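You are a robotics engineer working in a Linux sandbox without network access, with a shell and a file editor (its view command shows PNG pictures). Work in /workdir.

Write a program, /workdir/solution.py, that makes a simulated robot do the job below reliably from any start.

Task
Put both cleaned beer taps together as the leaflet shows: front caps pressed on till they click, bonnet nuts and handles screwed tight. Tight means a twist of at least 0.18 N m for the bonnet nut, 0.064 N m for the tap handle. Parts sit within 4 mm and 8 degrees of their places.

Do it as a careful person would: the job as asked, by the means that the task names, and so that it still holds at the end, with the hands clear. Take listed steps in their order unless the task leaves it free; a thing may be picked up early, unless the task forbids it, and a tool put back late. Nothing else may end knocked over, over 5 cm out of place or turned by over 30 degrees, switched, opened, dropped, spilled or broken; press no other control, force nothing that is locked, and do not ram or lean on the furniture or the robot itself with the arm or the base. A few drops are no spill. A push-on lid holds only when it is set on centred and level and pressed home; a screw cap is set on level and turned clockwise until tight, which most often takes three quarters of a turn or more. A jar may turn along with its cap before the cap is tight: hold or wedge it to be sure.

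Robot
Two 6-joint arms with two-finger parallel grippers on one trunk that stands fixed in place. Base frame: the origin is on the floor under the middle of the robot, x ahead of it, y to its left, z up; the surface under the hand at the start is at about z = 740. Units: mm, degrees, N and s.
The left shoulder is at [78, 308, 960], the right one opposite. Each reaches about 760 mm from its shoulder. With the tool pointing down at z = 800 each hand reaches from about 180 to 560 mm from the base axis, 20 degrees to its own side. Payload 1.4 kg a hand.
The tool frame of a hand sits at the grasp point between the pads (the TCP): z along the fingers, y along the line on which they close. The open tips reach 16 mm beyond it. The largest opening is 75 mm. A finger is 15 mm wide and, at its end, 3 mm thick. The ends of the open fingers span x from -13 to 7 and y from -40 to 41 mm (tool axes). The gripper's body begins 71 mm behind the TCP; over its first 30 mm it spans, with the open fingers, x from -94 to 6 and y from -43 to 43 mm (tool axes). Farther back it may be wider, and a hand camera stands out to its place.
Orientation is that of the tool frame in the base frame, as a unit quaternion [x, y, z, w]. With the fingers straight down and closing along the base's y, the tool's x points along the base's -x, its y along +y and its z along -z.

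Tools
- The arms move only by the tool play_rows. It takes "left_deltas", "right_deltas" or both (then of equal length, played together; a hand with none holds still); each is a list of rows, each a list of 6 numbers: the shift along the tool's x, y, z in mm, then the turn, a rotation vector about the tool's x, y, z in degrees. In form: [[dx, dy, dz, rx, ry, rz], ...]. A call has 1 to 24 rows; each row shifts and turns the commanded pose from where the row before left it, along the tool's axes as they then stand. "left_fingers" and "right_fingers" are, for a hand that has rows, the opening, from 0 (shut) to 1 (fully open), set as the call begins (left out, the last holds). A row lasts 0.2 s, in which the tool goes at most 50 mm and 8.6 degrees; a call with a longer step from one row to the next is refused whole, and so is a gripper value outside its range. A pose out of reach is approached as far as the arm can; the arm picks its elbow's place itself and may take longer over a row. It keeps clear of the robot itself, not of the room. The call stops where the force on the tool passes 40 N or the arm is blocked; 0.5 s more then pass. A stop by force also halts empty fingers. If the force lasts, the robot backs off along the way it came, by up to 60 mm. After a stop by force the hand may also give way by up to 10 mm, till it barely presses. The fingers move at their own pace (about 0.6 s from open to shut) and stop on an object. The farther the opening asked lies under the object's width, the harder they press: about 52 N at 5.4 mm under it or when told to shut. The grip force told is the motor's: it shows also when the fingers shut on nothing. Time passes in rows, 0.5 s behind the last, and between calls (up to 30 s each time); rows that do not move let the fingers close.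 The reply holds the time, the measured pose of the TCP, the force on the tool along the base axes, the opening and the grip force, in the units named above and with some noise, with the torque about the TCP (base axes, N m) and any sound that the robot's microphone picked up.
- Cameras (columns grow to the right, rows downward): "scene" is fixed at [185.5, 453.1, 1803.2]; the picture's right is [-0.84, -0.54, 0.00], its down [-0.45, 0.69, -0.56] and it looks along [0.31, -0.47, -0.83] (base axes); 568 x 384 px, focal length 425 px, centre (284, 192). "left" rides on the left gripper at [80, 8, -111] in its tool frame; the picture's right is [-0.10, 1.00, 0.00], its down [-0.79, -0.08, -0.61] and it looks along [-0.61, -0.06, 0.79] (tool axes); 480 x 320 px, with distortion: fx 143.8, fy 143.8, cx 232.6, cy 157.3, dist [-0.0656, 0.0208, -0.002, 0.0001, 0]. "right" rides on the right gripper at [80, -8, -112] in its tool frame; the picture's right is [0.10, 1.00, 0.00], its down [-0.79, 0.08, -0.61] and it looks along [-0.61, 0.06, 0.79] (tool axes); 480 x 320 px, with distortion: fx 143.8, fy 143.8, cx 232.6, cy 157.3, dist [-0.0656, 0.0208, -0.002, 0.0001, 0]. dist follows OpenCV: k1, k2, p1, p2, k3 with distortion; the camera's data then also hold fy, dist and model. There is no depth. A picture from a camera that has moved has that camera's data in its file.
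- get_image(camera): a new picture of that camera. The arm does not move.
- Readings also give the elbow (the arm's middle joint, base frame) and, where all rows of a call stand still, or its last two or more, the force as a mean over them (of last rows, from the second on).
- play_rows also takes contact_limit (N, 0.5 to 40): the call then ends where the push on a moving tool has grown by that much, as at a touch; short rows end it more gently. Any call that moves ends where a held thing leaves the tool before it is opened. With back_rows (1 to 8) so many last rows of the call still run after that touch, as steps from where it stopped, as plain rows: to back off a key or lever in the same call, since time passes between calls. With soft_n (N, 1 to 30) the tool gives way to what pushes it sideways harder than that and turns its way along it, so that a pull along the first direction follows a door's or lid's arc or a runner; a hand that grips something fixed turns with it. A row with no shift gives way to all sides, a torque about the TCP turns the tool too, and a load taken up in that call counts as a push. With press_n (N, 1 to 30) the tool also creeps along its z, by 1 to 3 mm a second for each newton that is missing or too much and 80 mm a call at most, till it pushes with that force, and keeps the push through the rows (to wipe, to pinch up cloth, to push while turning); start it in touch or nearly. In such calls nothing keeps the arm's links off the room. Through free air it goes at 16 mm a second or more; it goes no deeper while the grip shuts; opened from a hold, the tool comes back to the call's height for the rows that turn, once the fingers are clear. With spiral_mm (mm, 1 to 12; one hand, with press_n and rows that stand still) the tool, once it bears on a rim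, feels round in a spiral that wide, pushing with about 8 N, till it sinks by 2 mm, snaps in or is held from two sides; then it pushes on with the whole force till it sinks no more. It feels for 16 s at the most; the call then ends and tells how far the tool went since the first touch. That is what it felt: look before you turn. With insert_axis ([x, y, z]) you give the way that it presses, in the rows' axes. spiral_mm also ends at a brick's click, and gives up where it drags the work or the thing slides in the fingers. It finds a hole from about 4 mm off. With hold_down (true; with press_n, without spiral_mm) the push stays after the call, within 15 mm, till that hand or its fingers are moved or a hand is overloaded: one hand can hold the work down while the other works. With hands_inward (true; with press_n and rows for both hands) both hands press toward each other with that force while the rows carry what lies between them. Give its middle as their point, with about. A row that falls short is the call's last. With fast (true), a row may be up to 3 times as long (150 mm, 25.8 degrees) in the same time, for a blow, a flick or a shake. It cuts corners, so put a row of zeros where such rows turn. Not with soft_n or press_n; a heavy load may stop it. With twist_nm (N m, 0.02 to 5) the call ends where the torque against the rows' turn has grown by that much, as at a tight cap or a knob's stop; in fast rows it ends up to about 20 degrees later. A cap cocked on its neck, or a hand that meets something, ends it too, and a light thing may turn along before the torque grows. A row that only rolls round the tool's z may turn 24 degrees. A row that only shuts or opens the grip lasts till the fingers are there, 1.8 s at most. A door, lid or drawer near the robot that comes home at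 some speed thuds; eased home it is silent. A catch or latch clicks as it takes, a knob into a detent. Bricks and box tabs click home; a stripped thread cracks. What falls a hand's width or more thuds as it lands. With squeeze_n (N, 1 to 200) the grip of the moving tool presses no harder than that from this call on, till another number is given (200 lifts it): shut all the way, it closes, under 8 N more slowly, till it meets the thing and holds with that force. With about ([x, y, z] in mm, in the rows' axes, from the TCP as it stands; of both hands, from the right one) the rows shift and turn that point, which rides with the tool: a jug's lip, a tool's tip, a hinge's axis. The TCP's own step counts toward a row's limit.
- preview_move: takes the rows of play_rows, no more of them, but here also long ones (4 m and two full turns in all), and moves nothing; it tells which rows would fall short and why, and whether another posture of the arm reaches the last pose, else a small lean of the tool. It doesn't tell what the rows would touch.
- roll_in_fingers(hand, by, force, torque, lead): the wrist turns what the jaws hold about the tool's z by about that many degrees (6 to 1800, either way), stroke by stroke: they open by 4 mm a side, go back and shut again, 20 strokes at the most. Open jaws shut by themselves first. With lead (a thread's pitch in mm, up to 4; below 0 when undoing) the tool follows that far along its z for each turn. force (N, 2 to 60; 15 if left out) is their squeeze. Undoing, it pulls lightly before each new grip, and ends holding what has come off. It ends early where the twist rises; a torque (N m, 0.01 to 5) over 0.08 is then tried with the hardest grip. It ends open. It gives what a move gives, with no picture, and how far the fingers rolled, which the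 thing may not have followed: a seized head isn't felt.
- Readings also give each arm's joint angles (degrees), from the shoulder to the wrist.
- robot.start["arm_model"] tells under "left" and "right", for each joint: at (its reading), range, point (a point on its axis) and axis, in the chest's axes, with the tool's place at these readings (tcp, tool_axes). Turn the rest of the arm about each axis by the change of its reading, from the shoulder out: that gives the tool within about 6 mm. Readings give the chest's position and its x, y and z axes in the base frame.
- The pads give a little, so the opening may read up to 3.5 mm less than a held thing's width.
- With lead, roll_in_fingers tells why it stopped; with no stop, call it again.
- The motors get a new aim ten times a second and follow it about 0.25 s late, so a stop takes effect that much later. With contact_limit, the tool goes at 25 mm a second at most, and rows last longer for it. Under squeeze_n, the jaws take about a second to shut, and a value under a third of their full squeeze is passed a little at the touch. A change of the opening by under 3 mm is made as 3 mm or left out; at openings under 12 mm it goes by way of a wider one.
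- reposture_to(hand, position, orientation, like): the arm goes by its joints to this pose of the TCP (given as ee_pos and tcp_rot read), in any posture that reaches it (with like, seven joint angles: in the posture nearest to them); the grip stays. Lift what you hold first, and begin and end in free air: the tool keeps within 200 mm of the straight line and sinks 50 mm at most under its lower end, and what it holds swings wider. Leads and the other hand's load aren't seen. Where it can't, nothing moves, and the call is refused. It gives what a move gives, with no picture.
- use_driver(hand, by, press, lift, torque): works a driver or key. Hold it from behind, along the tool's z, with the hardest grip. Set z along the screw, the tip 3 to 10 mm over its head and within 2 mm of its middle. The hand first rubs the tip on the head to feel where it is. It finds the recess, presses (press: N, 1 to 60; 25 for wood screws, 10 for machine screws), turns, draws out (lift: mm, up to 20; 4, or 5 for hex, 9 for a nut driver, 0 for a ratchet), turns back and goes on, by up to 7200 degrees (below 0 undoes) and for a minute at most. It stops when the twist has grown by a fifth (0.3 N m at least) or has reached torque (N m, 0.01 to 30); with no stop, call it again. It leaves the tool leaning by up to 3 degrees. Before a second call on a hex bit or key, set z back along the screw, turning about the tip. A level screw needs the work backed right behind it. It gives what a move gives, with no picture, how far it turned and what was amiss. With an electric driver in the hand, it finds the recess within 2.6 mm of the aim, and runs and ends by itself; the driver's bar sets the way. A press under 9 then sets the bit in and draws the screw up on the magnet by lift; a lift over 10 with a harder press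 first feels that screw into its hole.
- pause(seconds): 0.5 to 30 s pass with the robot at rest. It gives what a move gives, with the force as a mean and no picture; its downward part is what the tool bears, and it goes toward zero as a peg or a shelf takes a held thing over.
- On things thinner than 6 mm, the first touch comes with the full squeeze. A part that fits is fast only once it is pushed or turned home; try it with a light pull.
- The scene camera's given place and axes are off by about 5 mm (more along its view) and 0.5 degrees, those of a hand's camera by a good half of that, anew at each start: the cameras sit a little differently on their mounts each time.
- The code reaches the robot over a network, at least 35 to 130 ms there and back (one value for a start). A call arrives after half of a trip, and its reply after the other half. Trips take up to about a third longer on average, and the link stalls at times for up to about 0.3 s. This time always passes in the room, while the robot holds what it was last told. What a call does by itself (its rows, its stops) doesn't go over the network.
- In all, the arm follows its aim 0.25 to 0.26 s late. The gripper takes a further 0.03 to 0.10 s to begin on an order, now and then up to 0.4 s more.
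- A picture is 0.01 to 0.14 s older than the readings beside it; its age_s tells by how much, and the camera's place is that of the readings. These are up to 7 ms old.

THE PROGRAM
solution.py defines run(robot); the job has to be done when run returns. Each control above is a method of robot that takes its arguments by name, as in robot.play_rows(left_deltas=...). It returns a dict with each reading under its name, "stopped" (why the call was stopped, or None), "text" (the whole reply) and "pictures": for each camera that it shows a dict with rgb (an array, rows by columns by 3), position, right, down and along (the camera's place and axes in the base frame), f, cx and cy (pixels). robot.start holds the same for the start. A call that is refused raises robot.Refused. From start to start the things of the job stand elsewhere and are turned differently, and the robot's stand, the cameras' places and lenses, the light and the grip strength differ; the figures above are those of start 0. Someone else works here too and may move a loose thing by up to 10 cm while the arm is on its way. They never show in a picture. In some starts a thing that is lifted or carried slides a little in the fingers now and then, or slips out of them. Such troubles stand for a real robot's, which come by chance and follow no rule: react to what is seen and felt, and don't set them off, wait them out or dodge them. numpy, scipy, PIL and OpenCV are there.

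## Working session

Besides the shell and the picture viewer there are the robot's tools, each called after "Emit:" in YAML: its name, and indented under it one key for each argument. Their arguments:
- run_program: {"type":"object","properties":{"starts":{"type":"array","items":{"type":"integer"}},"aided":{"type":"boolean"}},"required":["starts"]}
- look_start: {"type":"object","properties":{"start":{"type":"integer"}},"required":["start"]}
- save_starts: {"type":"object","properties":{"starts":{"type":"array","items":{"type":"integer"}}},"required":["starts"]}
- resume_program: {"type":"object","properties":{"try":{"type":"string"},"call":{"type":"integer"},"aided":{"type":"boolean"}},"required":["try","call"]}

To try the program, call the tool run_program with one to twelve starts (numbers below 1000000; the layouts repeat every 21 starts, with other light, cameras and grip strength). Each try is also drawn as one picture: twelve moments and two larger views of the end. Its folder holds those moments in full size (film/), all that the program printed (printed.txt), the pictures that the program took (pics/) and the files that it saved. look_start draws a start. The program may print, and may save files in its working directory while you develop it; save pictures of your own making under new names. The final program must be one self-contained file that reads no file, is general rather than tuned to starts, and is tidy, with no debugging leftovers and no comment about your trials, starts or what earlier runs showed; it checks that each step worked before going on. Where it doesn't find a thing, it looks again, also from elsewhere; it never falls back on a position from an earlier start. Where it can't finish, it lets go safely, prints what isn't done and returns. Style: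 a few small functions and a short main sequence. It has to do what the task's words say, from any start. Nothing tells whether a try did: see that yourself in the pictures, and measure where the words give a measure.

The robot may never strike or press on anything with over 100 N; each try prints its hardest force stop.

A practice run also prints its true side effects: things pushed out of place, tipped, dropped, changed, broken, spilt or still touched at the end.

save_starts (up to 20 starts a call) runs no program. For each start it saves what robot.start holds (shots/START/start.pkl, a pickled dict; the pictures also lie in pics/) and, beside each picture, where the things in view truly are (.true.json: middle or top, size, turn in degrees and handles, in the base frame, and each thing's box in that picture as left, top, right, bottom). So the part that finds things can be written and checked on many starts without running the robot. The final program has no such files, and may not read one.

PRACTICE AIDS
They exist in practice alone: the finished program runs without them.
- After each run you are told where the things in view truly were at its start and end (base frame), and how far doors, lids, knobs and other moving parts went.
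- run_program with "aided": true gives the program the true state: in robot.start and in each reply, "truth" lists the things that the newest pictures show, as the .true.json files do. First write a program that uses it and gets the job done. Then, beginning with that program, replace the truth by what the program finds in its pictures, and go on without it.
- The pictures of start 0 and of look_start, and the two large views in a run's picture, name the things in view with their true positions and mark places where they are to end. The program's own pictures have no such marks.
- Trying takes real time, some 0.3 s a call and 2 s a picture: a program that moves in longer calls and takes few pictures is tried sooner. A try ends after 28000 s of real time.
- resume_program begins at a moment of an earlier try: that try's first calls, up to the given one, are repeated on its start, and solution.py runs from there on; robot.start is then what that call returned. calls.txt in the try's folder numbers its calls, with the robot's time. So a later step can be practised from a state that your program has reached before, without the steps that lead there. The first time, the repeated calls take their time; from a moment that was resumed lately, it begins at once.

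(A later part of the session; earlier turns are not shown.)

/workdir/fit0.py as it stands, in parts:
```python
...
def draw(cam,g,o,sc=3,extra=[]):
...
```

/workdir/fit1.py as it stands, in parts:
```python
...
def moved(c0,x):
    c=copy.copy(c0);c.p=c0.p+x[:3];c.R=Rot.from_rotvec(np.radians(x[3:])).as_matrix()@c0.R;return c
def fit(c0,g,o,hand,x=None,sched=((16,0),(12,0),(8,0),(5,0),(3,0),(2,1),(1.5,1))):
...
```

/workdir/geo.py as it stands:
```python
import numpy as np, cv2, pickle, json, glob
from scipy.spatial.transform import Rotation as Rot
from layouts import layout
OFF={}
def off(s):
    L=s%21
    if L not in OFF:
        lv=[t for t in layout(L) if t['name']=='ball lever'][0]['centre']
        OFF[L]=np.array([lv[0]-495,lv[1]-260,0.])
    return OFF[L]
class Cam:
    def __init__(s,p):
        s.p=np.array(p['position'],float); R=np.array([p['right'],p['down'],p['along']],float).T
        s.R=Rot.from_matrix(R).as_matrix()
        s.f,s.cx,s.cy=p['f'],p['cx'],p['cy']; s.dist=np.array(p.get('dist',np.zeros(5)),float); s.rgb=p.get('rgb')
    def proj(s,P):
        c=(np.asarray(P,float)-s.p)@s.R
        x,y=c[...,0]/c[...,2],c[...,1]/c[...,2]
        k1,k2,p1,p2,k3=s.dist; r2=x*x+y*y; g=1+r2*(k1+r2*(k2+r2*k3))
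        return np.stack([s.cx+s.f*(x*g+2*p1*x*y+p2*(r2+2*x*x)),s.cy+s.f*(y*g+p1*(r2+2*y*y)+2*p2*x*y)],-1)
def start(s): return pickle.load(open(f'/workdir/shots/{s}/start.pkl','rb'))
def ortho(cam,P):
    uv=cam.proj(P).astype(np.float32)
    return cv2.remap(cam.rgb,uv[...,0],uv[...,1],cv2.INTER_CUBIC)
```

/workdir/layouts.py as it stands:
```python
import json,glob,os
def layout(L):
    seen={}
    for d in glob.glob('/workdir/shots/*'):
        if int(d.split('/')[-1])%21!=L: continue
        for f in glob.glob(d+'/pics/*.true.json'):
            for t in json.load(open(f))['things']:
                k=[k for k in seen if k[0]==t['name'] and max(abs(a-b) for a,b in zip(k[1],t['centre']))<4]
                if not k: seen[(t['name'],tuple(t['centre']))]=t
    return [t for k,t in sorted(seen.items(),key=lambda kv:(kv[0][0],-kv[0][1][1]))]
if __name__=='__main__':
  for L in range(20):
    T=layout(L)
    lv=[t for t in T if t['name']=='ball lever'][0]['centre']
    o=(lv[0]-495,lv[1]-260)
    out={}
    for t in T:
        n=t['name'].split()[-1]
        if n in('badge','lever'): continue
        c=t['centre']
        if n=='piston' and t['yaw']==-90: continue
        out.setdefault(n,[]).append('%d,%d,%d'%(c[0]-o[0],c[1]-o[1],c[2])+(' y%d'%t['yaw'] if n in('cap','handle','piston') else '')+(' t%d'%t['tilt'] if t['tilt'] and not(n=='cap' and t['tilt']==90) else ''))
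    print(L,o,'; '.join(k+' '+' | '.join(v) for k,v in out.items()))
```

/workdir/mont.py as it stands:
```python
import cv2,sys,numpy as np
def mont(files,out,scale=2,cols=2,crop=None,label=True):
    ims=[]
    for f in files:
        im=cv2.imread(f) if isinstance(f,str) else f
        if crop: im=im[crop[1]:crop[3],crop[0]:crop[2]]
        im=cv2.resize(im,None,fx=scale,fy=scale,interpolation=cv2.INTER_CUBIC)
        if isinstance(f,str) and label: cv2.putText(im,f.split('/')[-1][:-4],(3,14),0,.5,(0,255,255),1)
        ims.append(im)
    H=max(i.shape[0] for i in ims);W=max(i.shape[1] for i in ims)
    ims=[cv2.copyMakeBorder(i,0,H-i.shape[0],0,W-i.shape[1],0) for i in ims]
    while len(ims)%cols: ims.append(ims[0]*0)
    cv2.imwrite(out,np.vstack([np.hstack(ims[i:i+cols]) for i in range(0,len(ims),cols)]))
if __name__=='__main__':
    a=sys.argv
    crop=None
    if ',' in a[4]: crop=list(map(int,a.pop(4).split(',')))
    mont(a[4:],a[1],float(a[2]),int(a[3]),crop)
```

```bash
cd /workdir; cat > t6.py <<'E'
from kin import *
import pickle
from scipy.optimize import least_squares
np.set_printoptions(precision=2,suppress=True,linewidth=200)
D=[pickle.load(open(f'runs/007_start{s}/log.pkl','rb')) for s in(3,17)]
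sp=lambda x,w:w*np.logaddexp(0,x/w)
for mode in(1,2):
  for j in range(6):
    G=[];A=[];Y=[];g=0
    for half in(0,1):
      for LOG,st in D:
        for h in('left','right'):
            L=[l for l in LOG if l[0]==h and l[1]==mode][half*40:half*40+40]
            A+=[l[3][0]-l[2] for l in L];Y+=[l[4][j]-l[2][j] for l in L];G+=[g]*len(L);g+=1
    A,Y,G=map(np.array,(A,Y,G))
    def res(x,cross=False):
        a=A[:,j]+x[10:18][G]+(A@x[18:24]-A[:,j]*x[18+j] if cross else 0)
        return x[0]*(sp(a-x[2:10][G],abs(x[1]))-sp(-a-x[2:10][G],abs(x[1])))-Y
    x0=np.r_[.8,.1,np.full(8,np.array([.3,1.4,1.,1.1,.7,.7])[j]),np.zeros(14)]
    s=least_squares(res,x0);s2=least_squares(lambda x:res(x,True),x0)
    m=abs(Y)>.05
    print(mode,j+1,s.x[:2],'thr',s.x[2:10],'off',s.x[10:18],'sd %.2f %.2f'%(s.fun[m].std(),s2.fun[m].std()),s2.x[18:])
E
python3 t6.py
```

```text
1 1 [0.65 0.16] thr [0.44 0.46 0.45 0.47 0.44 0.49 0.41 0.45] off [ 0.01  0.03  0.   -0.04 -0.1   0.38 -0.01  0.07] sd 0.09 0.09 [-403.88    0.      0.01    0.      0.01    0.02]
1 2 [0.91 0.17] thr [2.27 2.12 2.1  2.12 1.62 1.43 1.31 1.28] off [ 0.17  0.3   0.07  0.18 -0.21  0.23  0.06  0.27] sd 0.14 0.14 [  0.02 610.41   0.01   0.01   0.01   0.01]
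1 3 [1.08 0.22] thr [1.54 1.54 1.63 1.52 1.58 1.55 1.51 1.5 ] off [ 0.21 -0.02  0.57  0.05  0.39  0.38  0.5   0.2 ] sd 0.19 0.18 [  0.02   0.06 -29.53   0.     0.01   0.01]
1 4 [0.69 0.22] thr [1.39 1.29 1.38 1.37 1.42 1.26 1.42 1.37] off [-0.02 -0.02 -0.14  0.23 -0.09 -0.36 -0.1  -0.1 ] sd 0.14 0.14 [ 0.02 -0.02 -0.02 41.78 -0.02  0.  ]
1 5 [0.9  0.23] thr [1.12 1.15 1.18 1.2  1.19 1.2  1.12 1.2 ] off [ 0.06  0.08 -0.17 -0.02 -0.1   0.2  -0.03 -0.06] sd 0.08 0.08 [ 0.   -0.01  0.01 -0.   20.51  0.01]
1 6 [0.67 0.19] thr [0.99 1.04 0.99 1.06 0.98 0.99 0.98 1.03] off [-0.03 -0.   -0.01  0.18 -0.06  0.37  0.05  0.22] sd 0.09 0.09 [  0.02   0.01   0.     0.02   0.01 -15.14]
2 1 [0.92 0.13] thr [0.45 0.46 0.46 0.45 0.45 0.39 0.42 0.51] off [-0.03 -0.   -0.01 -0.05 -0.11  0.46  0.08  0.06] sd 0.11 0.10 [-1.75 -0.01 -0.01 -0.   -0.01 -0.01]
2 2 [0.95 0.08] thr [1.62 1.43 1.46 1.44 0.89 0.83 0.83 0.82] off [ 0.12  0.1   0.05  0.19 -0.26  0.13  0.12  0.26] sd 0.18 0.18 [ 0.01  6.63  0.01 -0.01  0.02 -0.02]
2 3 [0.98 0.16] thr [0.96 1.1  0.92 1.02 0.98 1.04 0.87 0.89] off [0.28 0.34 0.53 0.27 0.46 0.44 0.62 0.26] sd 0.25 0.23 [-0.06  0.04 74.01  0.03 -0.02  0.04]
2 4 [0.86 0.21] thr [1.   1.06 0.96 1.07 1.   1.   0.94 0.96] off [-0.08 -0.19 -0.1  -0.12 -0.02 -0.24 -0.41 -0.  ] sd 0.17 0.16 [  0.02  -0.01   0.02 -16.14  -0.01  -0.01]
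2 5 [ 0.73 -0.06] thr [0.75 0.74 0.73 0.78 0.77 0.72 0.69 0.78] off [-0.03  0.02 -0.18 -0.04 -0.1   0.28  0.08 -0.05] sd 0.10 0.10 [-0.02 -0.01 -0.01  0.01 -9.11 -0.  ]
2 6 [0.89 0.14] thr [0.77 0.78 0.81 0.82 0.79 0.76 0.83 0.84] off [-0.05  0.02  0.01  0.11  0.04  0.39  0.08  0.15] sd 0.11 0.10 [ 0.   -0.01  0.01 -0.    0.   11.75]
```

```bash
cd /workdir; mkdir -p src; cat > src/base.py <<'E'
import itertools

import cv2
import numpy as np
from scipy.ndimage import gaussian_filter1d
from scipy.optimize import least_squares
from scipy.spatial.transform import Rotation

X, Y, Z = np.eye(3)


def vec(*v):
    return np.array(v, float)


def unit(v):
    return v / np.linalg.norm(v, axis=-1, keepdims=True)


def turn(rotvec):
    """Rotation matrix of a rotation vector in degrees."""
    return cv2.Rodrigues(np.radians(np.asarray(rotvec, float)))[0]


def turn_of(R):
    return Rotation.from_matrix(R).as_rotvec(degrees=True)


def frame(p=(0, 0, 0), R=np.eye(3)):
    T = np.eye(4)
    T[:3, :3], T[:3, 3] = R, p
    return T


def inv(T):
    return frame(-T[:3, :3].T @ T[:3, 3], T[:3, :3].T)


def apply(T, points):
    return np.asarray(points, float) @ T[:3, :3].T + T[:3, 3]


def nudged(T, step):
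    """T shifted by step[:3] and turned about its own origin by step[3:], both along the outer axes."""
    return frame(T[:3, 3] + step[:3], turn(step[3:]) @ T[:3, :3])


def step_to(A, B):
    """The step for which nudged(A, step) is B."""
    return np.r_[B[:3, 3] - A[:3, 3], turn_of(B[:3, :3] @ A[:3, :3].T)]


def tool(p, yaw=0, pitch=0):
    """Tool pose whose fingers lean by pitch from straight down toward the heading yaw."""
    return frame(p, turn(Z * yaw) @ turn(-Y * pitch) @ np.diag([-1., 1, -1]))
E
cat > src/arm0.py <<'E'
JOINTS = [0, 1, 3, 4, 5, 6]


class Chain:
    """Kinematics of one arm, as its motors see it."""

    def __init__(self, start, side):
        model = start["arm_model"][side]
        chest = frame(start["chest position"], np.transpose(start["chest axes"]))
        self.at = np.array(model["at"])[JOINTS]
        self.limits = np.array(model["range"])[JOINTS].T
        self.points = apply(chest, model["point"])[JOINTS]
        self.axes = unit(np.array(model["axis"])[JOINTS] @ chest[:3, :3].T)
        self.tcp = chest @ frame(model["tcp"], Rotation.from_matrix(np.transpose(model["tool_axes"])).as_matrix())

    def links(self, q):
        """Tool pose, and the joints' points and axes."""
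        T, points, axes = np.eye(4), [], []
        for point, axis, angle in zip(self.points, self.axes, q - self.at):
            points.append(apply(T, point))
            axes.append(T[:3, :3] @ axis)
            R = turn(axis * angle)
            T = T @ frame(point - R @ point, R)
        return T @ self.tcp, np.array(points), np.array(axes)

    def pose(self, q):
        return self.links(q)[0]

    def jacobian(self, q, at=(0, 0, 0)):
        T, points, axes = self.links(q)
        return np.vstack([np.radians(np.cross(axes, apply(T, at) - points)).T, axes.T])

    def solve(self, T, q):
        """Joint angles for T near q, and what is left of the error."""
        weight = vec(1, 1, 1, 4, 4, 4)
        for _ in range(40):
            error = step_to(self.pose(q), T) * weight
            if abs(error).max() < .01:
                break
            J = self.jacobian(q) * weight[:, None]
            dq = np.linalg.solve(J.T @ J + .02 * np.eye(6), J.T @ error)
            q = np.clip(q + dq * min(1, 20 / abs(dq).max()), *self.limits)
        return q, abs(error).max()


class Arm:
    SAG = vec(0, .15, .35, -.15, 0, 0)
    KNEE = vec(.13, .1, .16, .2, .08, .14)
    GAIN = vec(.92, .95, .98, .86, .73, .89)
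    SCATTER = vec(.07, .13, .17, .12, .07, .07)

    def __init__(self, robot, side):
        self.robot, self.side = robot, side
        self.chain = Chain(robot.start, side)
        self.read(robot.start)
        self.command = self.chain.pose(self.q)

    def read(self, reply):
        self.reply = reply
        T = frame(reply[self.side + "_ee_pos"], Rotation.from_quat(reply[self.side + "_tcp_rot"]).as_matrix())
        self.q = self.chain.solve(T, np.array(reply[self.side + "_joint angles"])[JOINTS])[0]
        self.width = reply[self.side + "_gripper_width"]

    def friction(self, q):
        points = self.chain.links(q)[1]
        out = (points[2:4] - points[1]) @ np.cross(self.chain.links(q)[2][1], Z)
        return vec(.42, np.clip(.51 + .00176 * out.sum(), .6, 1.8), .98, .98, .75, .78)

    def reposture(self, T):
        self.read(self.robot.reposture_to(hand=self.side, position=T[:3, 3].tolist(),
                                          orientation=Rotation.from_matrix(T[:3, :3]).as_quat().tolist()))
        self.command = T

    def play(self, aims, **options):
        rows = []
        for q in aims:
            goal = self.chain.pose(np.clip(q - self.SAG, *self.chain.limits))
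            step = step_to(self.command, goal)
            n = int(max(np.linalg.norm(step[:3]) / 48, np.linalg.norm(step[3:]) / 8.4)) + 1
            for _ in range(n):
                rows.append((step.reshape(2, 3) / n @ self.command[:3, :3]).ravel().tolist())
                self.command = nudged(self.command, step / n)
        for i in range(0, len(rows), 24):
            self.read(self.robot.play_rows(**{self.side + "_deltas": rows[i:i + 24]}, **options))
            if self.reply["stopped"]:
                raise RuntimeError(self.reply["stopped"])

    def follow(self, path):
        path = np.vstack([self.q, path])
        lead = np.zeros(6)
        aims = []
        for a, b in zip(path, path[1:]):
            lead = np.clip(lead + (b - a) / .15, -1, 1)
            aims.append(b + lead * self.friction(b))
        self.play(aims + [aims[-1], path[-1]])

    def line(self, goal, speed=30):
        start = self.chain.pose(self.q)
        step = step_to(start, goal)
        n = int(max(np.linalg.norm(step[:3]), np.linalg.norm(step[3:]) * 5.5) / speed * 1.4) + 2
        path, q = [], self.q
        for t in np.sin(np.linspace(-np.pi / 2, np.pi / 2, n + 1)[1:]) / 2 + .5:
            q, miss = self.chain.solve(nudged(start, step * t), q)
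            if miss > 1:
                raise RuntimeError("out of reach")
            path.append(q)
        self.follow(path)

    def pulse(self, dq, extra=0):
        want = np.maximum(abs(dq), 1e-3) / self.GAIN
        beyond = self.KNEE * np.log(np.expm1(np.minimum(want / self.KNEE, 200)))
        aim = self.q + np.sign(dq) * (self.friction(self.q) + beyond + extra)
        self.play([aim, aim, self.q + dq * .8])

    def best_step(self, error, tolerance, J):
        """Joint step with the least expected error; joints that would only add scatter stay still."""
        A, b = J / tolerance[:, None], error / tolerance
        gain = (A ** 2).sum(0)
        best = (b @ b, np.zeros(6))
        for used in itertools.product((False, True), repeat=6):
            used = np.array(used)
            if used.any():
                dq = np.zeros(6)
                B = A[:, used]
                dq[used] = np.linalg.solve(B.T @ B + np.diag(.04 * gain[used]), B.T @ b)
                cost = ((b - A @ dq) ** 2).sum() + gain[used] @ (self.SCATTER ** 2 + .04 * dq ** 2)[used]
                best = min(best, (cost, dq), key=lambda c: c[0])
        return best[1]

    def settle(self, goal, tolerance):
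        extra = np.zeros((2, 6))
        for i in range(12):
            error = step_to(self.chain.pose(self.q), goal)
            if (abs(error) < tolerance).all():
                return i
            dq = self.best_step(error, tolerance, self.chain.jacobian(self.q))
            if not dq.any():
                return -i
            before, way = self.q, (dq > 0).astype(int)
            self.pulse(dq, extra[way, range(6)])
            extra[way, range(6)] += np.clip(.6 * (dq - self.q + before) * np.sign(dq), -.3, .3)
        return 12
E
cat > src/rec.py <<'E'
import pickle, time, traceback
class Rec:
    """dev only: records calls"""
    def __init__(s, robot):
        s._r = robot; s.start = robot.start; s.Refused = robot.Refused; s.log = []; s.notes = []
    def __getattr__(s, name):
        f = getattr(s._r, name)
        def g(**kw):
            r = f(**kw)
            s.log.append((name, kw, dict(r)))
            return r
        return g
    def note(s, *a): s.notes.append((len(s.log),) + a)
    def save(s): pickle.dump(dict(start=s.start, log=s.log, notes=s.notes), open('log.pkl', 'wb'))
def run(robot):
    R = Rec(robot); t = time.time()
    try: main(R)
    except Exception: traceback.print_exc()
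    R.save(); print('real', round(time.time() - t), 'cpu', round(time.process_time()))
E
cat > src/e1.py <<'E'
def main(robot):
    lv = [t['centre'] for t in robot.start['truth'] if t['name']=='ball lever'][0]
    o = np.array([lv[0]-495, lv[1]-(260 if lv[1]>0 else -340), 0])
    robot.note('o', o)
    A = [Arm(robot, 'left'), Arm(robot, 'right')]
    rng = np.random.default_rng(1)
    for a, sg in zip(A, (1, -1)): a.reposture(tool([300, sg*400, 960], 0, 20))
    for a, sg, ty in ((A[0], 1, 200), (A[1], -1, -400)):
        V = []
        for i in range(8): V.append(([rng.uniform(400, 540), ty+rng.uniform(-60, 100), rng.uniform(885, 920)], rng.uniform(-50, 50), rng.uniform(5, 40)))
        for i in range(10): V.append(([rng.uniform(500, 570), -100+sg*rng.uniform(0, 90), rng.uniform(915, 950)], rng.uniform(-50, 50), rng.uniform(30, 60)))
        for i in range(6): V.append(([rng.uniform(420, 480), -100+sg*rng.uniform(0, 70), rng.uniform(820, 860)], rng.uniform(-20, 20), rng.uniform(20, 45)))
        for k, (p, yaw, pit) in enumerate(V):
            p = o + p
            az = np.degrees(np.arctan2(p[1]-sg*300, p[0]-60))
            T = tool(p, yaw + az*(k < 18), pit)
            if k in (8, 18): a.line(tool(o + [440, -100+sg*100, 950], az, 30))
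            q, miss = a.chain.solve(T, a.q)
            if miss > .5 or q[2] < 35: continue
            try: a.line(T)
            except RuntimeError as e: print(e); continue
            e0 = step_to(a.chain.pose(a.q), T)
            robot.get_image(camera=a.side); robot.note('pic', a.side, a.q)
            n = a.settle(T, vec(.5, .5, 1.5, 2, 2, 2))
            robot.note('settle', e0, n, step_to(a.chain.pose(a.q), T))
            robot.get_image(camera=a.side); robot.note('pic', a.side, a.q)
        a.line(tool(o + [440, -100+sg*100, 950], 0, 30))
        a.line(tool([300, sg*400, 960], 0, 20))
E
cat src/base.py src/arm0.py src/rec.py src/e1.py > solution.py
```

```text
(no output)
```

Emit:
run_program:
  starts: [3,17,10,9]
  aided: true

```text
start 3: the program ran to its end; ended at 321 s after 271 calls; force stops 0; side effects: none; picture: runs/008_start3/film.png
truly, at the start (base frame, mm): valve piston middle [372.0, 360.0, 767.0], turned -90.0 degrees; ball lever middle [445.0, 360.0, 788.0], turned -90.0 degrees; ball washer middle [539.0, 86.0, 752.0], turned 96.0 degrees; brass collar middle [621.0, 333.0, 746.0], turned -155.0 degrees; beer badge middle [517.0, 260.0, 787.0], turned -90.0 degrees; valve piston middle [375.0, -240.0, 767.0], turned -90.0 degrees; ball lever middle [445.0, -240.0, 788.0], turned -90.0 degrees; ball washer middle [416.0, -62.0, 746.0], turned -149.0 degrees; brass collar middle [332.0, -279.0, 756.0], turned -93.0 degrees; water badge middle [517.0, -340.0, 787.0], turned -90.0 degrees; front cap middle [420.0, 312.0, 763.0], turned -85.0 degrees; bonnet nut middle [410.0, 243.0, 761.0], turned -88.0 degrees; tap handle middle [499.0, 315.0, 761.0], turned -97.0 degrees; front cap middle [377.0, -326.0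, 763.0], turned -60.0 degrees; bonnet nut middle [465.0, -291.0, 761.0], turned -127.0 degrees; tap handle middle [517.0, -240.0, 797.0], turned -90.0 degrees
truly, at the end (base frame, mm): valve piston middle [372.0, 360.0, 767.0], turned -90.0 degrees; ball lever middle [445.0, 360.0, 788.0], turned -90.0 degrees; ball washer middle [539.0, 86.0, 752.0], turned 96.0 degrees; brass collar middle [621.0, 333.0, 746.0], turned -155.0 degrees; beer badge middle [517.0, 260.0, 787.0], turned -90.0 degrees; valve piston middle [375.0, -240.0, 767.0], turned -90.0 degrees; ball lever middle [445.0, -240.0, 788.0], turned -90.0 degrees; ball washer middle [416.0, -62.0, 746.0], turned -149.0 degrees; brass collar middle [332.0, -279.0, 756.0], turned -93.0 degrees; water badge middle [517.0, -340.0, 787.0], turned -90.0 degrees; front cap middle [420.0, 312.0, 763.0], turned -85.0 degrees; bonnet nut middle [410.0, 243.0, 761.0], turned -88.0 degrees; tap handle middle [499.0, 315.0, 761.0], turned -97.0 degrees; front cap middle [377.0, -326.0, 763.0], turned -60.0 degrees; bonnet nut middle [465.0, -291.0, 761.0], turned -127.0 degrees; tap handle middle [517.0, -240.0, 797.0], turned -90.0 degrees
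real 378 cpu 3

start 17: the program ran to its end; ended at 310 s after 254 calls; force stops 0; side effects: none; picture: runs/008_start17/film.png
truly, at the start (base frame, mm): valve piston middle [425.0, 210.0, 767.0], turned -90.0 degrees; ball lever middle [495.0, 210.0, 788.0], turned -90.0 degrees; brass collar middle [441.0, -217.0, 746.0], turned -148.0 degrees; beer badge middle [567.0, 110.0, 787.0], turned -90.0 degrees; valve piston middle [425.0, -390.0, 767.0], turned -90.0 degrees; ball lever middle [495.0, -390.0, 788.0], turned -90.0 degrees; ball washer middle [450.0, -588.0, 746.0], turned 114.0 degrees; brass collar middle [475.0, -91.0, 746.0], turned 11.0 degrees; water badge middle [567.0, -490.0, 787.0], turned -90.0 degrees; front cap middle [431.0, 116.0, 763.0], turned -96.0 degrees; bonnet nut middle [495.0, 151.0, 761.0], turned -29.0 degrees; tap handle middle [567.0, 210.0, 797.0], turned -90.0 degrees; front cap middle [477.0, -504.0, 763.0], turned -74.0 degrees; bonnet nut middle [497.0, -450.0, 761.0], turned -103.0 degrees; tap handle middle [567.0, -390.0, 797.0], turned -90.0 degrees
truly, at the end (base frame, mm): valve piston middle [425.0, 210.0, 767.0], turned -90.0 degrees; ball lever middle [495.0, 210.0, 788.0], turned -90.0 degrees; ball washer middle [523.0, 102.0, 756.0], turned -31.0 degrees; brass collar middle [441.0, -217.0, 746.0], turned -148.0 degrees; beer badge middle [567.0, 110.0, 787.0], turned -90.0 degrees; valve piston middle [425.0, -390.0, 767.0], turned -90.0 degrees; ball lever middle [495.0, -390.0, 788.0], turned -90.0 degrees; ball washer middle [450.0, -588.0, 746.0], turned 114.0 degrees; brass collar middle [475.0, -91.0, 746.0], turned 11.0 degrees; water badge middle [567.0, -490.0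, 787.0], turned -90.0 degrees; front cap middle [431.0, 116.0, 763.0], turned -96.0 degrees; bonnet nut middle [495.0, 151.0, 761.0], turned -29.0 degrees; tap handle middle [567.0, 210.0, 797.0], turned -90.0 degrees; front cap middle [477.0, -504.0, 763.0], turned -74.0 degrees; bonnet nut middle [497.0, -450.0, 761.0], turned -103.0 degrees; tap handle middle [567.0, -390.0, 797.0], turned -90.0 degrees
real 356 cpu 3

start 10: the program ran to its end; ended at 321 s after 273 calls; force stops 0; side effects: none; picture: runs/008_start10/film.png
truly, at the start (base frame, mm): valve piston middle [425.0, 360.0, 767.0], turned -90.0 degrees; ball lever middle [495.0, 360.0, 788.0], turned -90.0 degrees; ball washer middle [495.0, 76.0, 746.0], turned -7.0 degrees; brass collar middle [386.0, -29.0, 746.0], turned -178.0 degrees; beer badge middle [567.0, 260.0, 787.0], turned -90.0 degrees; valve piston middle [425.0, -240.0, 767.0], turned -90.0 degrees; ball lever middle [495.0, -240.0, 788.0], turned -90.0 degrees; ball washer middle [421.0, -437.0, 746.0], turned 65.0 degrees; brass collar middle [512.0, -138.0, 746.0], turned -33.0 degrees; water badge middle [567.0, -340.0, 787.0], turned -90.0 degrees; front cap middle [431.0, 242.0, 763.0], turned -70.0 degrees; bonnet nut middle [489.0, 269.0, 761.0], turned -126.0 degrees; tap handle middle [581.0, 326.0, 761.0], turned -1.0 degrees; front cap middle [418.0, -336.0, 763.0], turned -68.0 degrees; bonnet nut middle [477.0, -312.0, 761.0], turned -80.0 degrees; tap handle middle [567.0, -240.0, 797.0], turned -90.0 degrees
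truly, at the end (base frame, mm): valve piston middle [425.0, 360.0, 767.0], turned -90.0 degrees; ball lever middle [495.0, 360.0, 788.0], turned -90.0 degrees; ball washer middle [495.0, 76.0, 746.0], turned -7.0 degrees; brass collar middle [386.0, -29.0, 746.0], turned -178.0 degrees; beer badge middle [567.0, 260.0, 787.0], turned -90.0 degrees; valve piston middle [425.0, -240.0, 767.0], turned -90.0 degrees; ball lever middle [495.0, -240.0, 788.0], turned -90.0 degrees; ball washer middle [421.0, -437.0, 746.0], turned 65.0 degrees; brass collar middle [512.0, -138.0, 746.0], turned -33.0 degrees; water badge middle [567.0, -340.0, 787.0], turned -90.0 degrees; front cap middle [431.0, 242.0, 763.0], turned -70.0 degrees; bonnet nut middle [489.0, 269.0, 761.0], turned -126.0 degrees; tap handle middle [581.0, 326.0, 761.0], turned -1.0 degrees; front cap middle [418.0, -336.0, 763.0], turned -68.0 degrees; bonnet nut middle [477.0, -312.0, 761.0], turned -80.0 degrees; tap handle middle [567.0, -240.0, 797.0], turned -90.0 degrees
real 384 cpu 4

start 9: the program ran to its end; ended at 312 s after 269 calls; force stops 0; side effects: none; picture: runs/008_start9/film.png
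truly, at the start (base frame, mm): valve piston middle [375.0, 260.0, 767.0], turned -90.0 degrees; ball lever middle [445.0, 260.0, 788.0], turned -90.0 degrees; ball washer middle [459.0, -42.0, 746.0], turned 1.0 degrees; brass collar middle [443.0, -6.0, 746.0], turned -164.0 degrees; beer badge middle [517.0, 160.0, 787.0], turned -90.0 degrees; valve piston middle [375.0, -340.0, 767.0], turned -90.0 degrees; ball lever middle [445.0, -340.0, 788.0], turned -90.0 degrees; ball washer middle [552.0, -292.0, 748.0], turned -179.0 degrees; brass collar middle [589.0, -390.0, 746.0], turned 140.0 degrees; water badge middle [517.0, -440.0, 787.0], turned -90.0 degrees; front cap middle [426.0, 203.0, 763.0], turned -102.0 degrees; bonnet nut middle [421.0, 148.0, 761.0], turned 11.0 degrees; tap handle middle [537.0, 234.0, 761.0], turned 69.0 degrees; front cap middle [366.0, -441.0, 763.0], turned -88.0 degrees; bonnet nut middle [442.0, -420.0, 761.0], turned -72.0 degrees; tap handle middle [517.0, -340.0, 797.0], turned -90.0 degrees
truly, at the end (base frame, mm): valve piston middle [375.0, 260.0, 767.0], turned -90.0 degrees; ball lever middle [445.0, 260.0, 788.0], turned -90.0 degrees; ball washer middle [459.0, -42.0, 746.0], turned 1.0 degrees; brass collar middle [443.0, -6.0, 746.0], turned -164.0 degrees; beer badge middle [517.0, 160.0, 787.0], turned -90.0 degrees; valve piston middle [375.0, -340.0, 767.0], turned -90.0 degrees; ball lever middle [445.0, -340.0, 788.0], turned -90.0 degrees; ball washer middle [552.0, -292.0, 748.0], turned -179.0 degrees; brass collar middle [589.0, -390.0, 746.0], turned 140.0 degrees; water badge middle [517.0, -440.0, 787.0], turned -90.0 degrees; front cap middle [426.0, 203.0, 763.0], turned -102.0 degrees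; bonnet nut middle [421.0, 148.0, 761.0], turned 11.0 degrees; tap handle middle [537.0, 234.0, 761.0], turned 69.0 degrees; front cap middle [366.0, -441.0, 763.0], turned -88.0 degrees; bonnet nut middle [442.0, -420.0, 761.0], turned -72.0 degrees; tap handle middle [517.0, -340.0, 797.0], turned -90.0 degrees
real 373 cpu 3
```

```bash
cd /workdir
cat > dev.py <<'E'
import pickle,numpy as np
np.set_printoptions(precision=2,suppress=True,linewidth=200)
def load(run): return pickle.load(open(f'/workdir/runs/{run}/log.pkl','rb'))
E
cat > t7.py <<'E'
from dev import *
for s in(3,17,10,9):
    D=load(f'008_start{s}');N=[n for n in D['notes'] if n[1]=='settle']
    E=np.array([n[2] for n in N]);F=np.array([n[4] for n in N])
    print(E.mean(0),E.std(0),abs(E).max(0));print([n[3] for n in N],F.std(0),abs(F).max(0))
E
python3 t7.py
cat > t8.py <<'E'
from dev import *
from fit1 import *
g=dict(tx0=380,tx1=610,ty0=100,ty1=300,px0=548,px1=645,fy=-100,pw=137.5,bx0=596,bx1=626,bw=135,bz0=812.5,bz1=866)
import sys
out=[]
for s in map(int,sys.argv[1:]):
    D=load(f'008_start{s}');o=D['notes'][0][2];out=[]
    last={}
    for n in D['notes']:
        if n[1]!='pic': continue
        c=Cam(D['log'][n[0]-1][2]['pictures'][n[2]])
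        best=None
        for x0 in (np.zeros(6),last.get(n[2])):
            if x0 is None: continue
            x,d=fit(c,g,o,True,x0)
            q=0 if d is None else np.mean((abs(d[3])<.5)&(d[2]>0))
            if best is None or q>best[0]: best=(q,x,d)
        q,x,d=best
        if q>.5: last[n[2]]=x
        out.append((n[2],n[3],c,x,q))
    pickle.dump((o,out),open(f'cal{s}.pkl','wb'))
E
(python3 t8.py 3 17 & python3 t8.py 10 9; wait); python3 -c "
from dev import *
from geo import *
for h,q,c,x,k in pickle.load(open('cal3.pkl','rb'))[1][:44]: print(h[0],q.round(),x,round(k,2))"
```

```text
[-0.02 -0.56 -0.63  0.05 -0.14  0.  ] [1.04 0.9  1.   0.18 0.27 0.24] [2.79 2.66 2.88 0.41 0.75 0.56]
[2, 0, 1, 2, 3, 1, 3, 2, 3, 3, 3, 1, 5, 1, 3, 3, 2, 4, 0, 5, 5, 1, 1, 2, 8, 2, 6, 0, 2, 1, 1, 1, 3, 2, 3, 3, 2, 1, 1, 0, 2, 2, 0, 2, 5, 7, 1, 5] [0.22 0.25 0.71 0.37 0.25 0.61] [0.49 0.5  1.48 1.09 1.05 1.59]
[-0.35  0.18 -0.24 -0.04 -0.06 -0.01] [1.05 0.77 1.27 0.19 0.26 0.2 ] [1.93 1.94 4.1  0.67 0.64 0.37]
[0, 1, 4, 2, 1, 1, 2, 5, 6, 1, 7, 5, 2, 1, 0, 3, 1, 12, 3, 4, 2, 1, 3, 0, 1, 3, 2, 1, 2, 0, 4, 2, 2, 4, 1, 5, 2, 1, 7, 9, 0, 3] [0.44 0.46 1.29 0.43 0.25 0.53] [2.47 2.49 7.41 1.46 0.81 1.68]
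[-0.11 -0.16 -1.27  0.03 -0.04 -0.05] [1.17 0.74 1.09 0.21 0.26 0.18] [2.84 1.76 3.97 0.45 0.64 0.43]
[0, 1, 2, 3, 1, 2, 1, 7, 3, 6, 4, 1, 4, 0, 2, 3, 10, 4, 2, 0, 1, 5, 2, 1, 1, 2, 0, 1, 2, 3, 4, 1, 1, 3, 6, 9, 3, 0, 5, 1, 3, 1, 3, 1, 3, 0, 3] [0.26 0.29 0.74 0.41 0.49 0.65] [0.49 0.5  1.46 1.21 1.39 1.79]
[ 0.32 -0.13 -0.02  0.   -0.1  -0.02] [1.07 0.83 1.02 0.21 0.24 0.18] [2.71 2.66 4.   0.7  0.6  0.49]
[1, 3, 6, 1, 1, 2, 5, 3, 0, 1, 6, 3, 6, 1, 6, 1, 4, 2, 1, 2, 4, 4, 2, 2, 2, 0, 0, 3, 1, 0, 2, 7, 3, 7, 3, 0, 0, 1, 1, 3, 2, 0, 2, 3, 2, 1, 3, 1] [0.3  0.27 0.64 0.38 0.29 0.54] [0.49 0.49 1.41 0.96 0.83 1.57]
l [-14.  21.  99.  49. 101.  44.] [-0.03  4.55  1.05 -2.46 -0.09  0.43] 0.58
l [-14.  21.  99.  49. 102.  45.] [ 0.88  4.09  1.38 -2.31 -0.07  0.61] 0.66
l [-12.  25.  92.  58.  91.   5.] [ 6.25 -1.04  2.81 -1.43  1.3   1.11] 0.57
l [-12.  25.  92.  58.  91.   5.] [ 5.84 -2.09  2.83 -1.3   1.19  1.15] 0.62
l [-4. 25. 92. 49. 97. 28.] [ 4.93 -2.05  2.12 -0.98  1.2   1.05] 0.56
l [-4. 25. 92. 49. 97. 29.] [ 5.73 -2.24  1.94 -0.92  1.31  0.95] 0.6
l [  6.  17. 102.  49.  83. -29.] [ 4.05 -0.4   0.91 -0.96  1.91  0.92] 0.56
l [  6.  17. 102.  48.  83. -30.] [ 4.25 -1.53  1.18 -0.79  1.82  0.83] 0.55
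l [ 10.  15. 109.  32. 121.  49.] [ 4.92 -2.85  0.07 -0.29  1.27  0.85] 0.55
l [ 10.  15. 109.  32. 121.  50.] [ 5.91 -2.55  0.09 -0.37  1.49  0.87] 0.54
l [-11.  11. 117.  20.  66. -34.] [ 1.76 -2.46 -0.2  -1.7   1.31  0.29] 0.52
l [-11.  11. 118.  20.  65. -33.] [-0.46 -3.33 -0.48 -1.68  1.04  0.4 ] 0.57
l [  9.  10. 112.  35. 103.  28.] [-17.81  26.19  -8.23  -4.05  -2.51  -2.22] 0.42
l [  9.  10. 111.  35. 102.  26.] [-17.38  24.33  -7.84  -3.91  -2.39  -2.13] 0.38
l [ 7. 38. 70. 65. 90. -4.] [ 2.52  0.71  0.74 -0.84  1.01  1.17] 0.67
l [ 7. 38. 70. 65. 89. -4.] [ 2.96 -0.07  0.31 -0.95  1.17  0.81] 0.65
l [ 20.  17. 109.   2.  65. -19.] [-29.45  10.68   6.26   0.27  -3.18   1.13] 0.38
l [ 20.  18. 109.   2.  64. -18.] [-27.07   8.83   5.38   0.23  -3.04   0.75] 0.34
l [ 22.  22. 100.  12.  56. -29.] [ 4.59 34.38 15.06  0.15  2.67  0.84] 0.48
l [ 22.  22. 100.  13.  54. -30.] [ 4.11 31.19 13.91  0.15  2.49  0.58] 0.49
l [ 32.  31.  82.  36. 109.  29.] [-0.31  2.2  -4.08 -0.06  0.65  0.32] 0.63
l [ 31.  31.  82.  36. 108.  28.] [ 1.21  3.11 -3.99 -0.15  1.    0.12] 0.57
l [ 37.  18.  98.  30. 119.  36.] [-0.51  1.59 -4.9   0.29  0.68  0.59] 0.54
l [ 37.  18.  98.  30. 119.  36.] [-0.89  2.84 -5.4   0.25  0.53  0.19] 0.55
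l [ 42.  21. 104.   4. 113.  17.] [ 5.67 16.21 -0.6   0.84  0.05 -2.62] 0.27
l [ 42.  21. 104.   4. 111.  17.] [ 4.65 14.25  1.05  0.92  0.4  -2.7 ] 0.31
l [ 43.  20. 108.   0. 122.  23.] [ 7.17 25.85 -7.31 -0.2  -0.87 -4.46] 0.39
l [ 43.  20. 108.  -0. 122.  23.] [ 9.88  8.48 18.21  0.33  5.12 -1.13] 0.43
l [ 31.  15. 106.  12.  83.  -6.] [ 1.73  2.72 10.95  1.64  0.13 -0.83] 0.27
l [ 31.  15. 106.  12.  82.  -7.] [ 2.38  3.9   9.47  1.32  0.05 -1.07] 0.27
l [ 41.  13. 113.   6. 124.  26.] [13.06  2.29 30.92  0.7   6.96  0.16] 0.43
l [ 41.  13. 113.   7. 123.  27.] [ 2.02  5.18 -8.17  0.05  0.46 -0.81] 0.57
l [ 25.  24.  97.   9.  61. -23.] [-2.93 28.56 18.82  0.96  2.09  1.47] 0.47
l [ 25.  24.  97.  10.  60. -23.] [-11.17  24.64  20.16   1.25   1.29   2.01] 0.49
l [ 27.  17. 104.  20.  80. -12.] [-31.22   4.83   5.21   0.6   -2.56   2.15] 0.35
l [ 27.  17. 104.  20.  79. -12.] [-31.51   4.19   3.67   0.54  -2.89   1.85] 0.37
l [41. 33. 97. 25. 99. 19.] [ 1.29  4.77 -2.42  0.13  1.57  0.52] 0.52
l [41. 33. 97. 25. 99. 19.] [ 2.67  3.73 -2.08  0.29  1.34  0.21] 0.4
l [ 47.  27. 108.  16. 114.  35.] [-2.63  6.86 -4.32  0.53  0.94 -0.48] 0.57
l [ 47.  26. 108.  16. 114.  35.] [-4.12  5.93 -4.    0.54  0.87 -0.49] 0.6
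l [ 45.  26. 107.  19. 120.  42.] [-2.86  4.48 -5.02  0.66  0.66 -0.17] 0.52
l [ 45.  26. 107.  19. 120.  43.] [ 7.19  3.04 -2.21  0.5   1.58  0.48] 0.47
l [ 42.  33.  97.  37. 113.  60.] [ 2.58 10.74 -2.23 -0.2   1.46  0.05] 0.49
l [ 42.  33.  97.  37. 112.  58.] [ 3.94  5.38 -1.89  0.22  1.42  0.6 ] 0.45
```

```bash
cd /workdir; cat > t9.py <<'E'
from dev import *
from fit1 import *
from mont import mont
g=dict(tx0=380,tx1=610,ty0=100,ty1=300,px0=548,px1=645,fy=-100,pw=137.5,bx0=596,bx1=626,bw=135,bz0=812.5,bz1=866)
ims=[]
for s,I in((3,(16,24,28,36)),(10,(20,38,70,88)),(9,(22,40,72,90))):
    o,C=pickle.load(open(f'cal{s}.pkl','rb'))
    for i in I:
        h,q,c,x,k=C[i];ims.append(draw(moved(c,x),g,o,2)[:400,160:800][::-1,::-1])
mont(ims,'pics/a.png',1,3)
E
python3 t9.py
```

```text
(no output)
```

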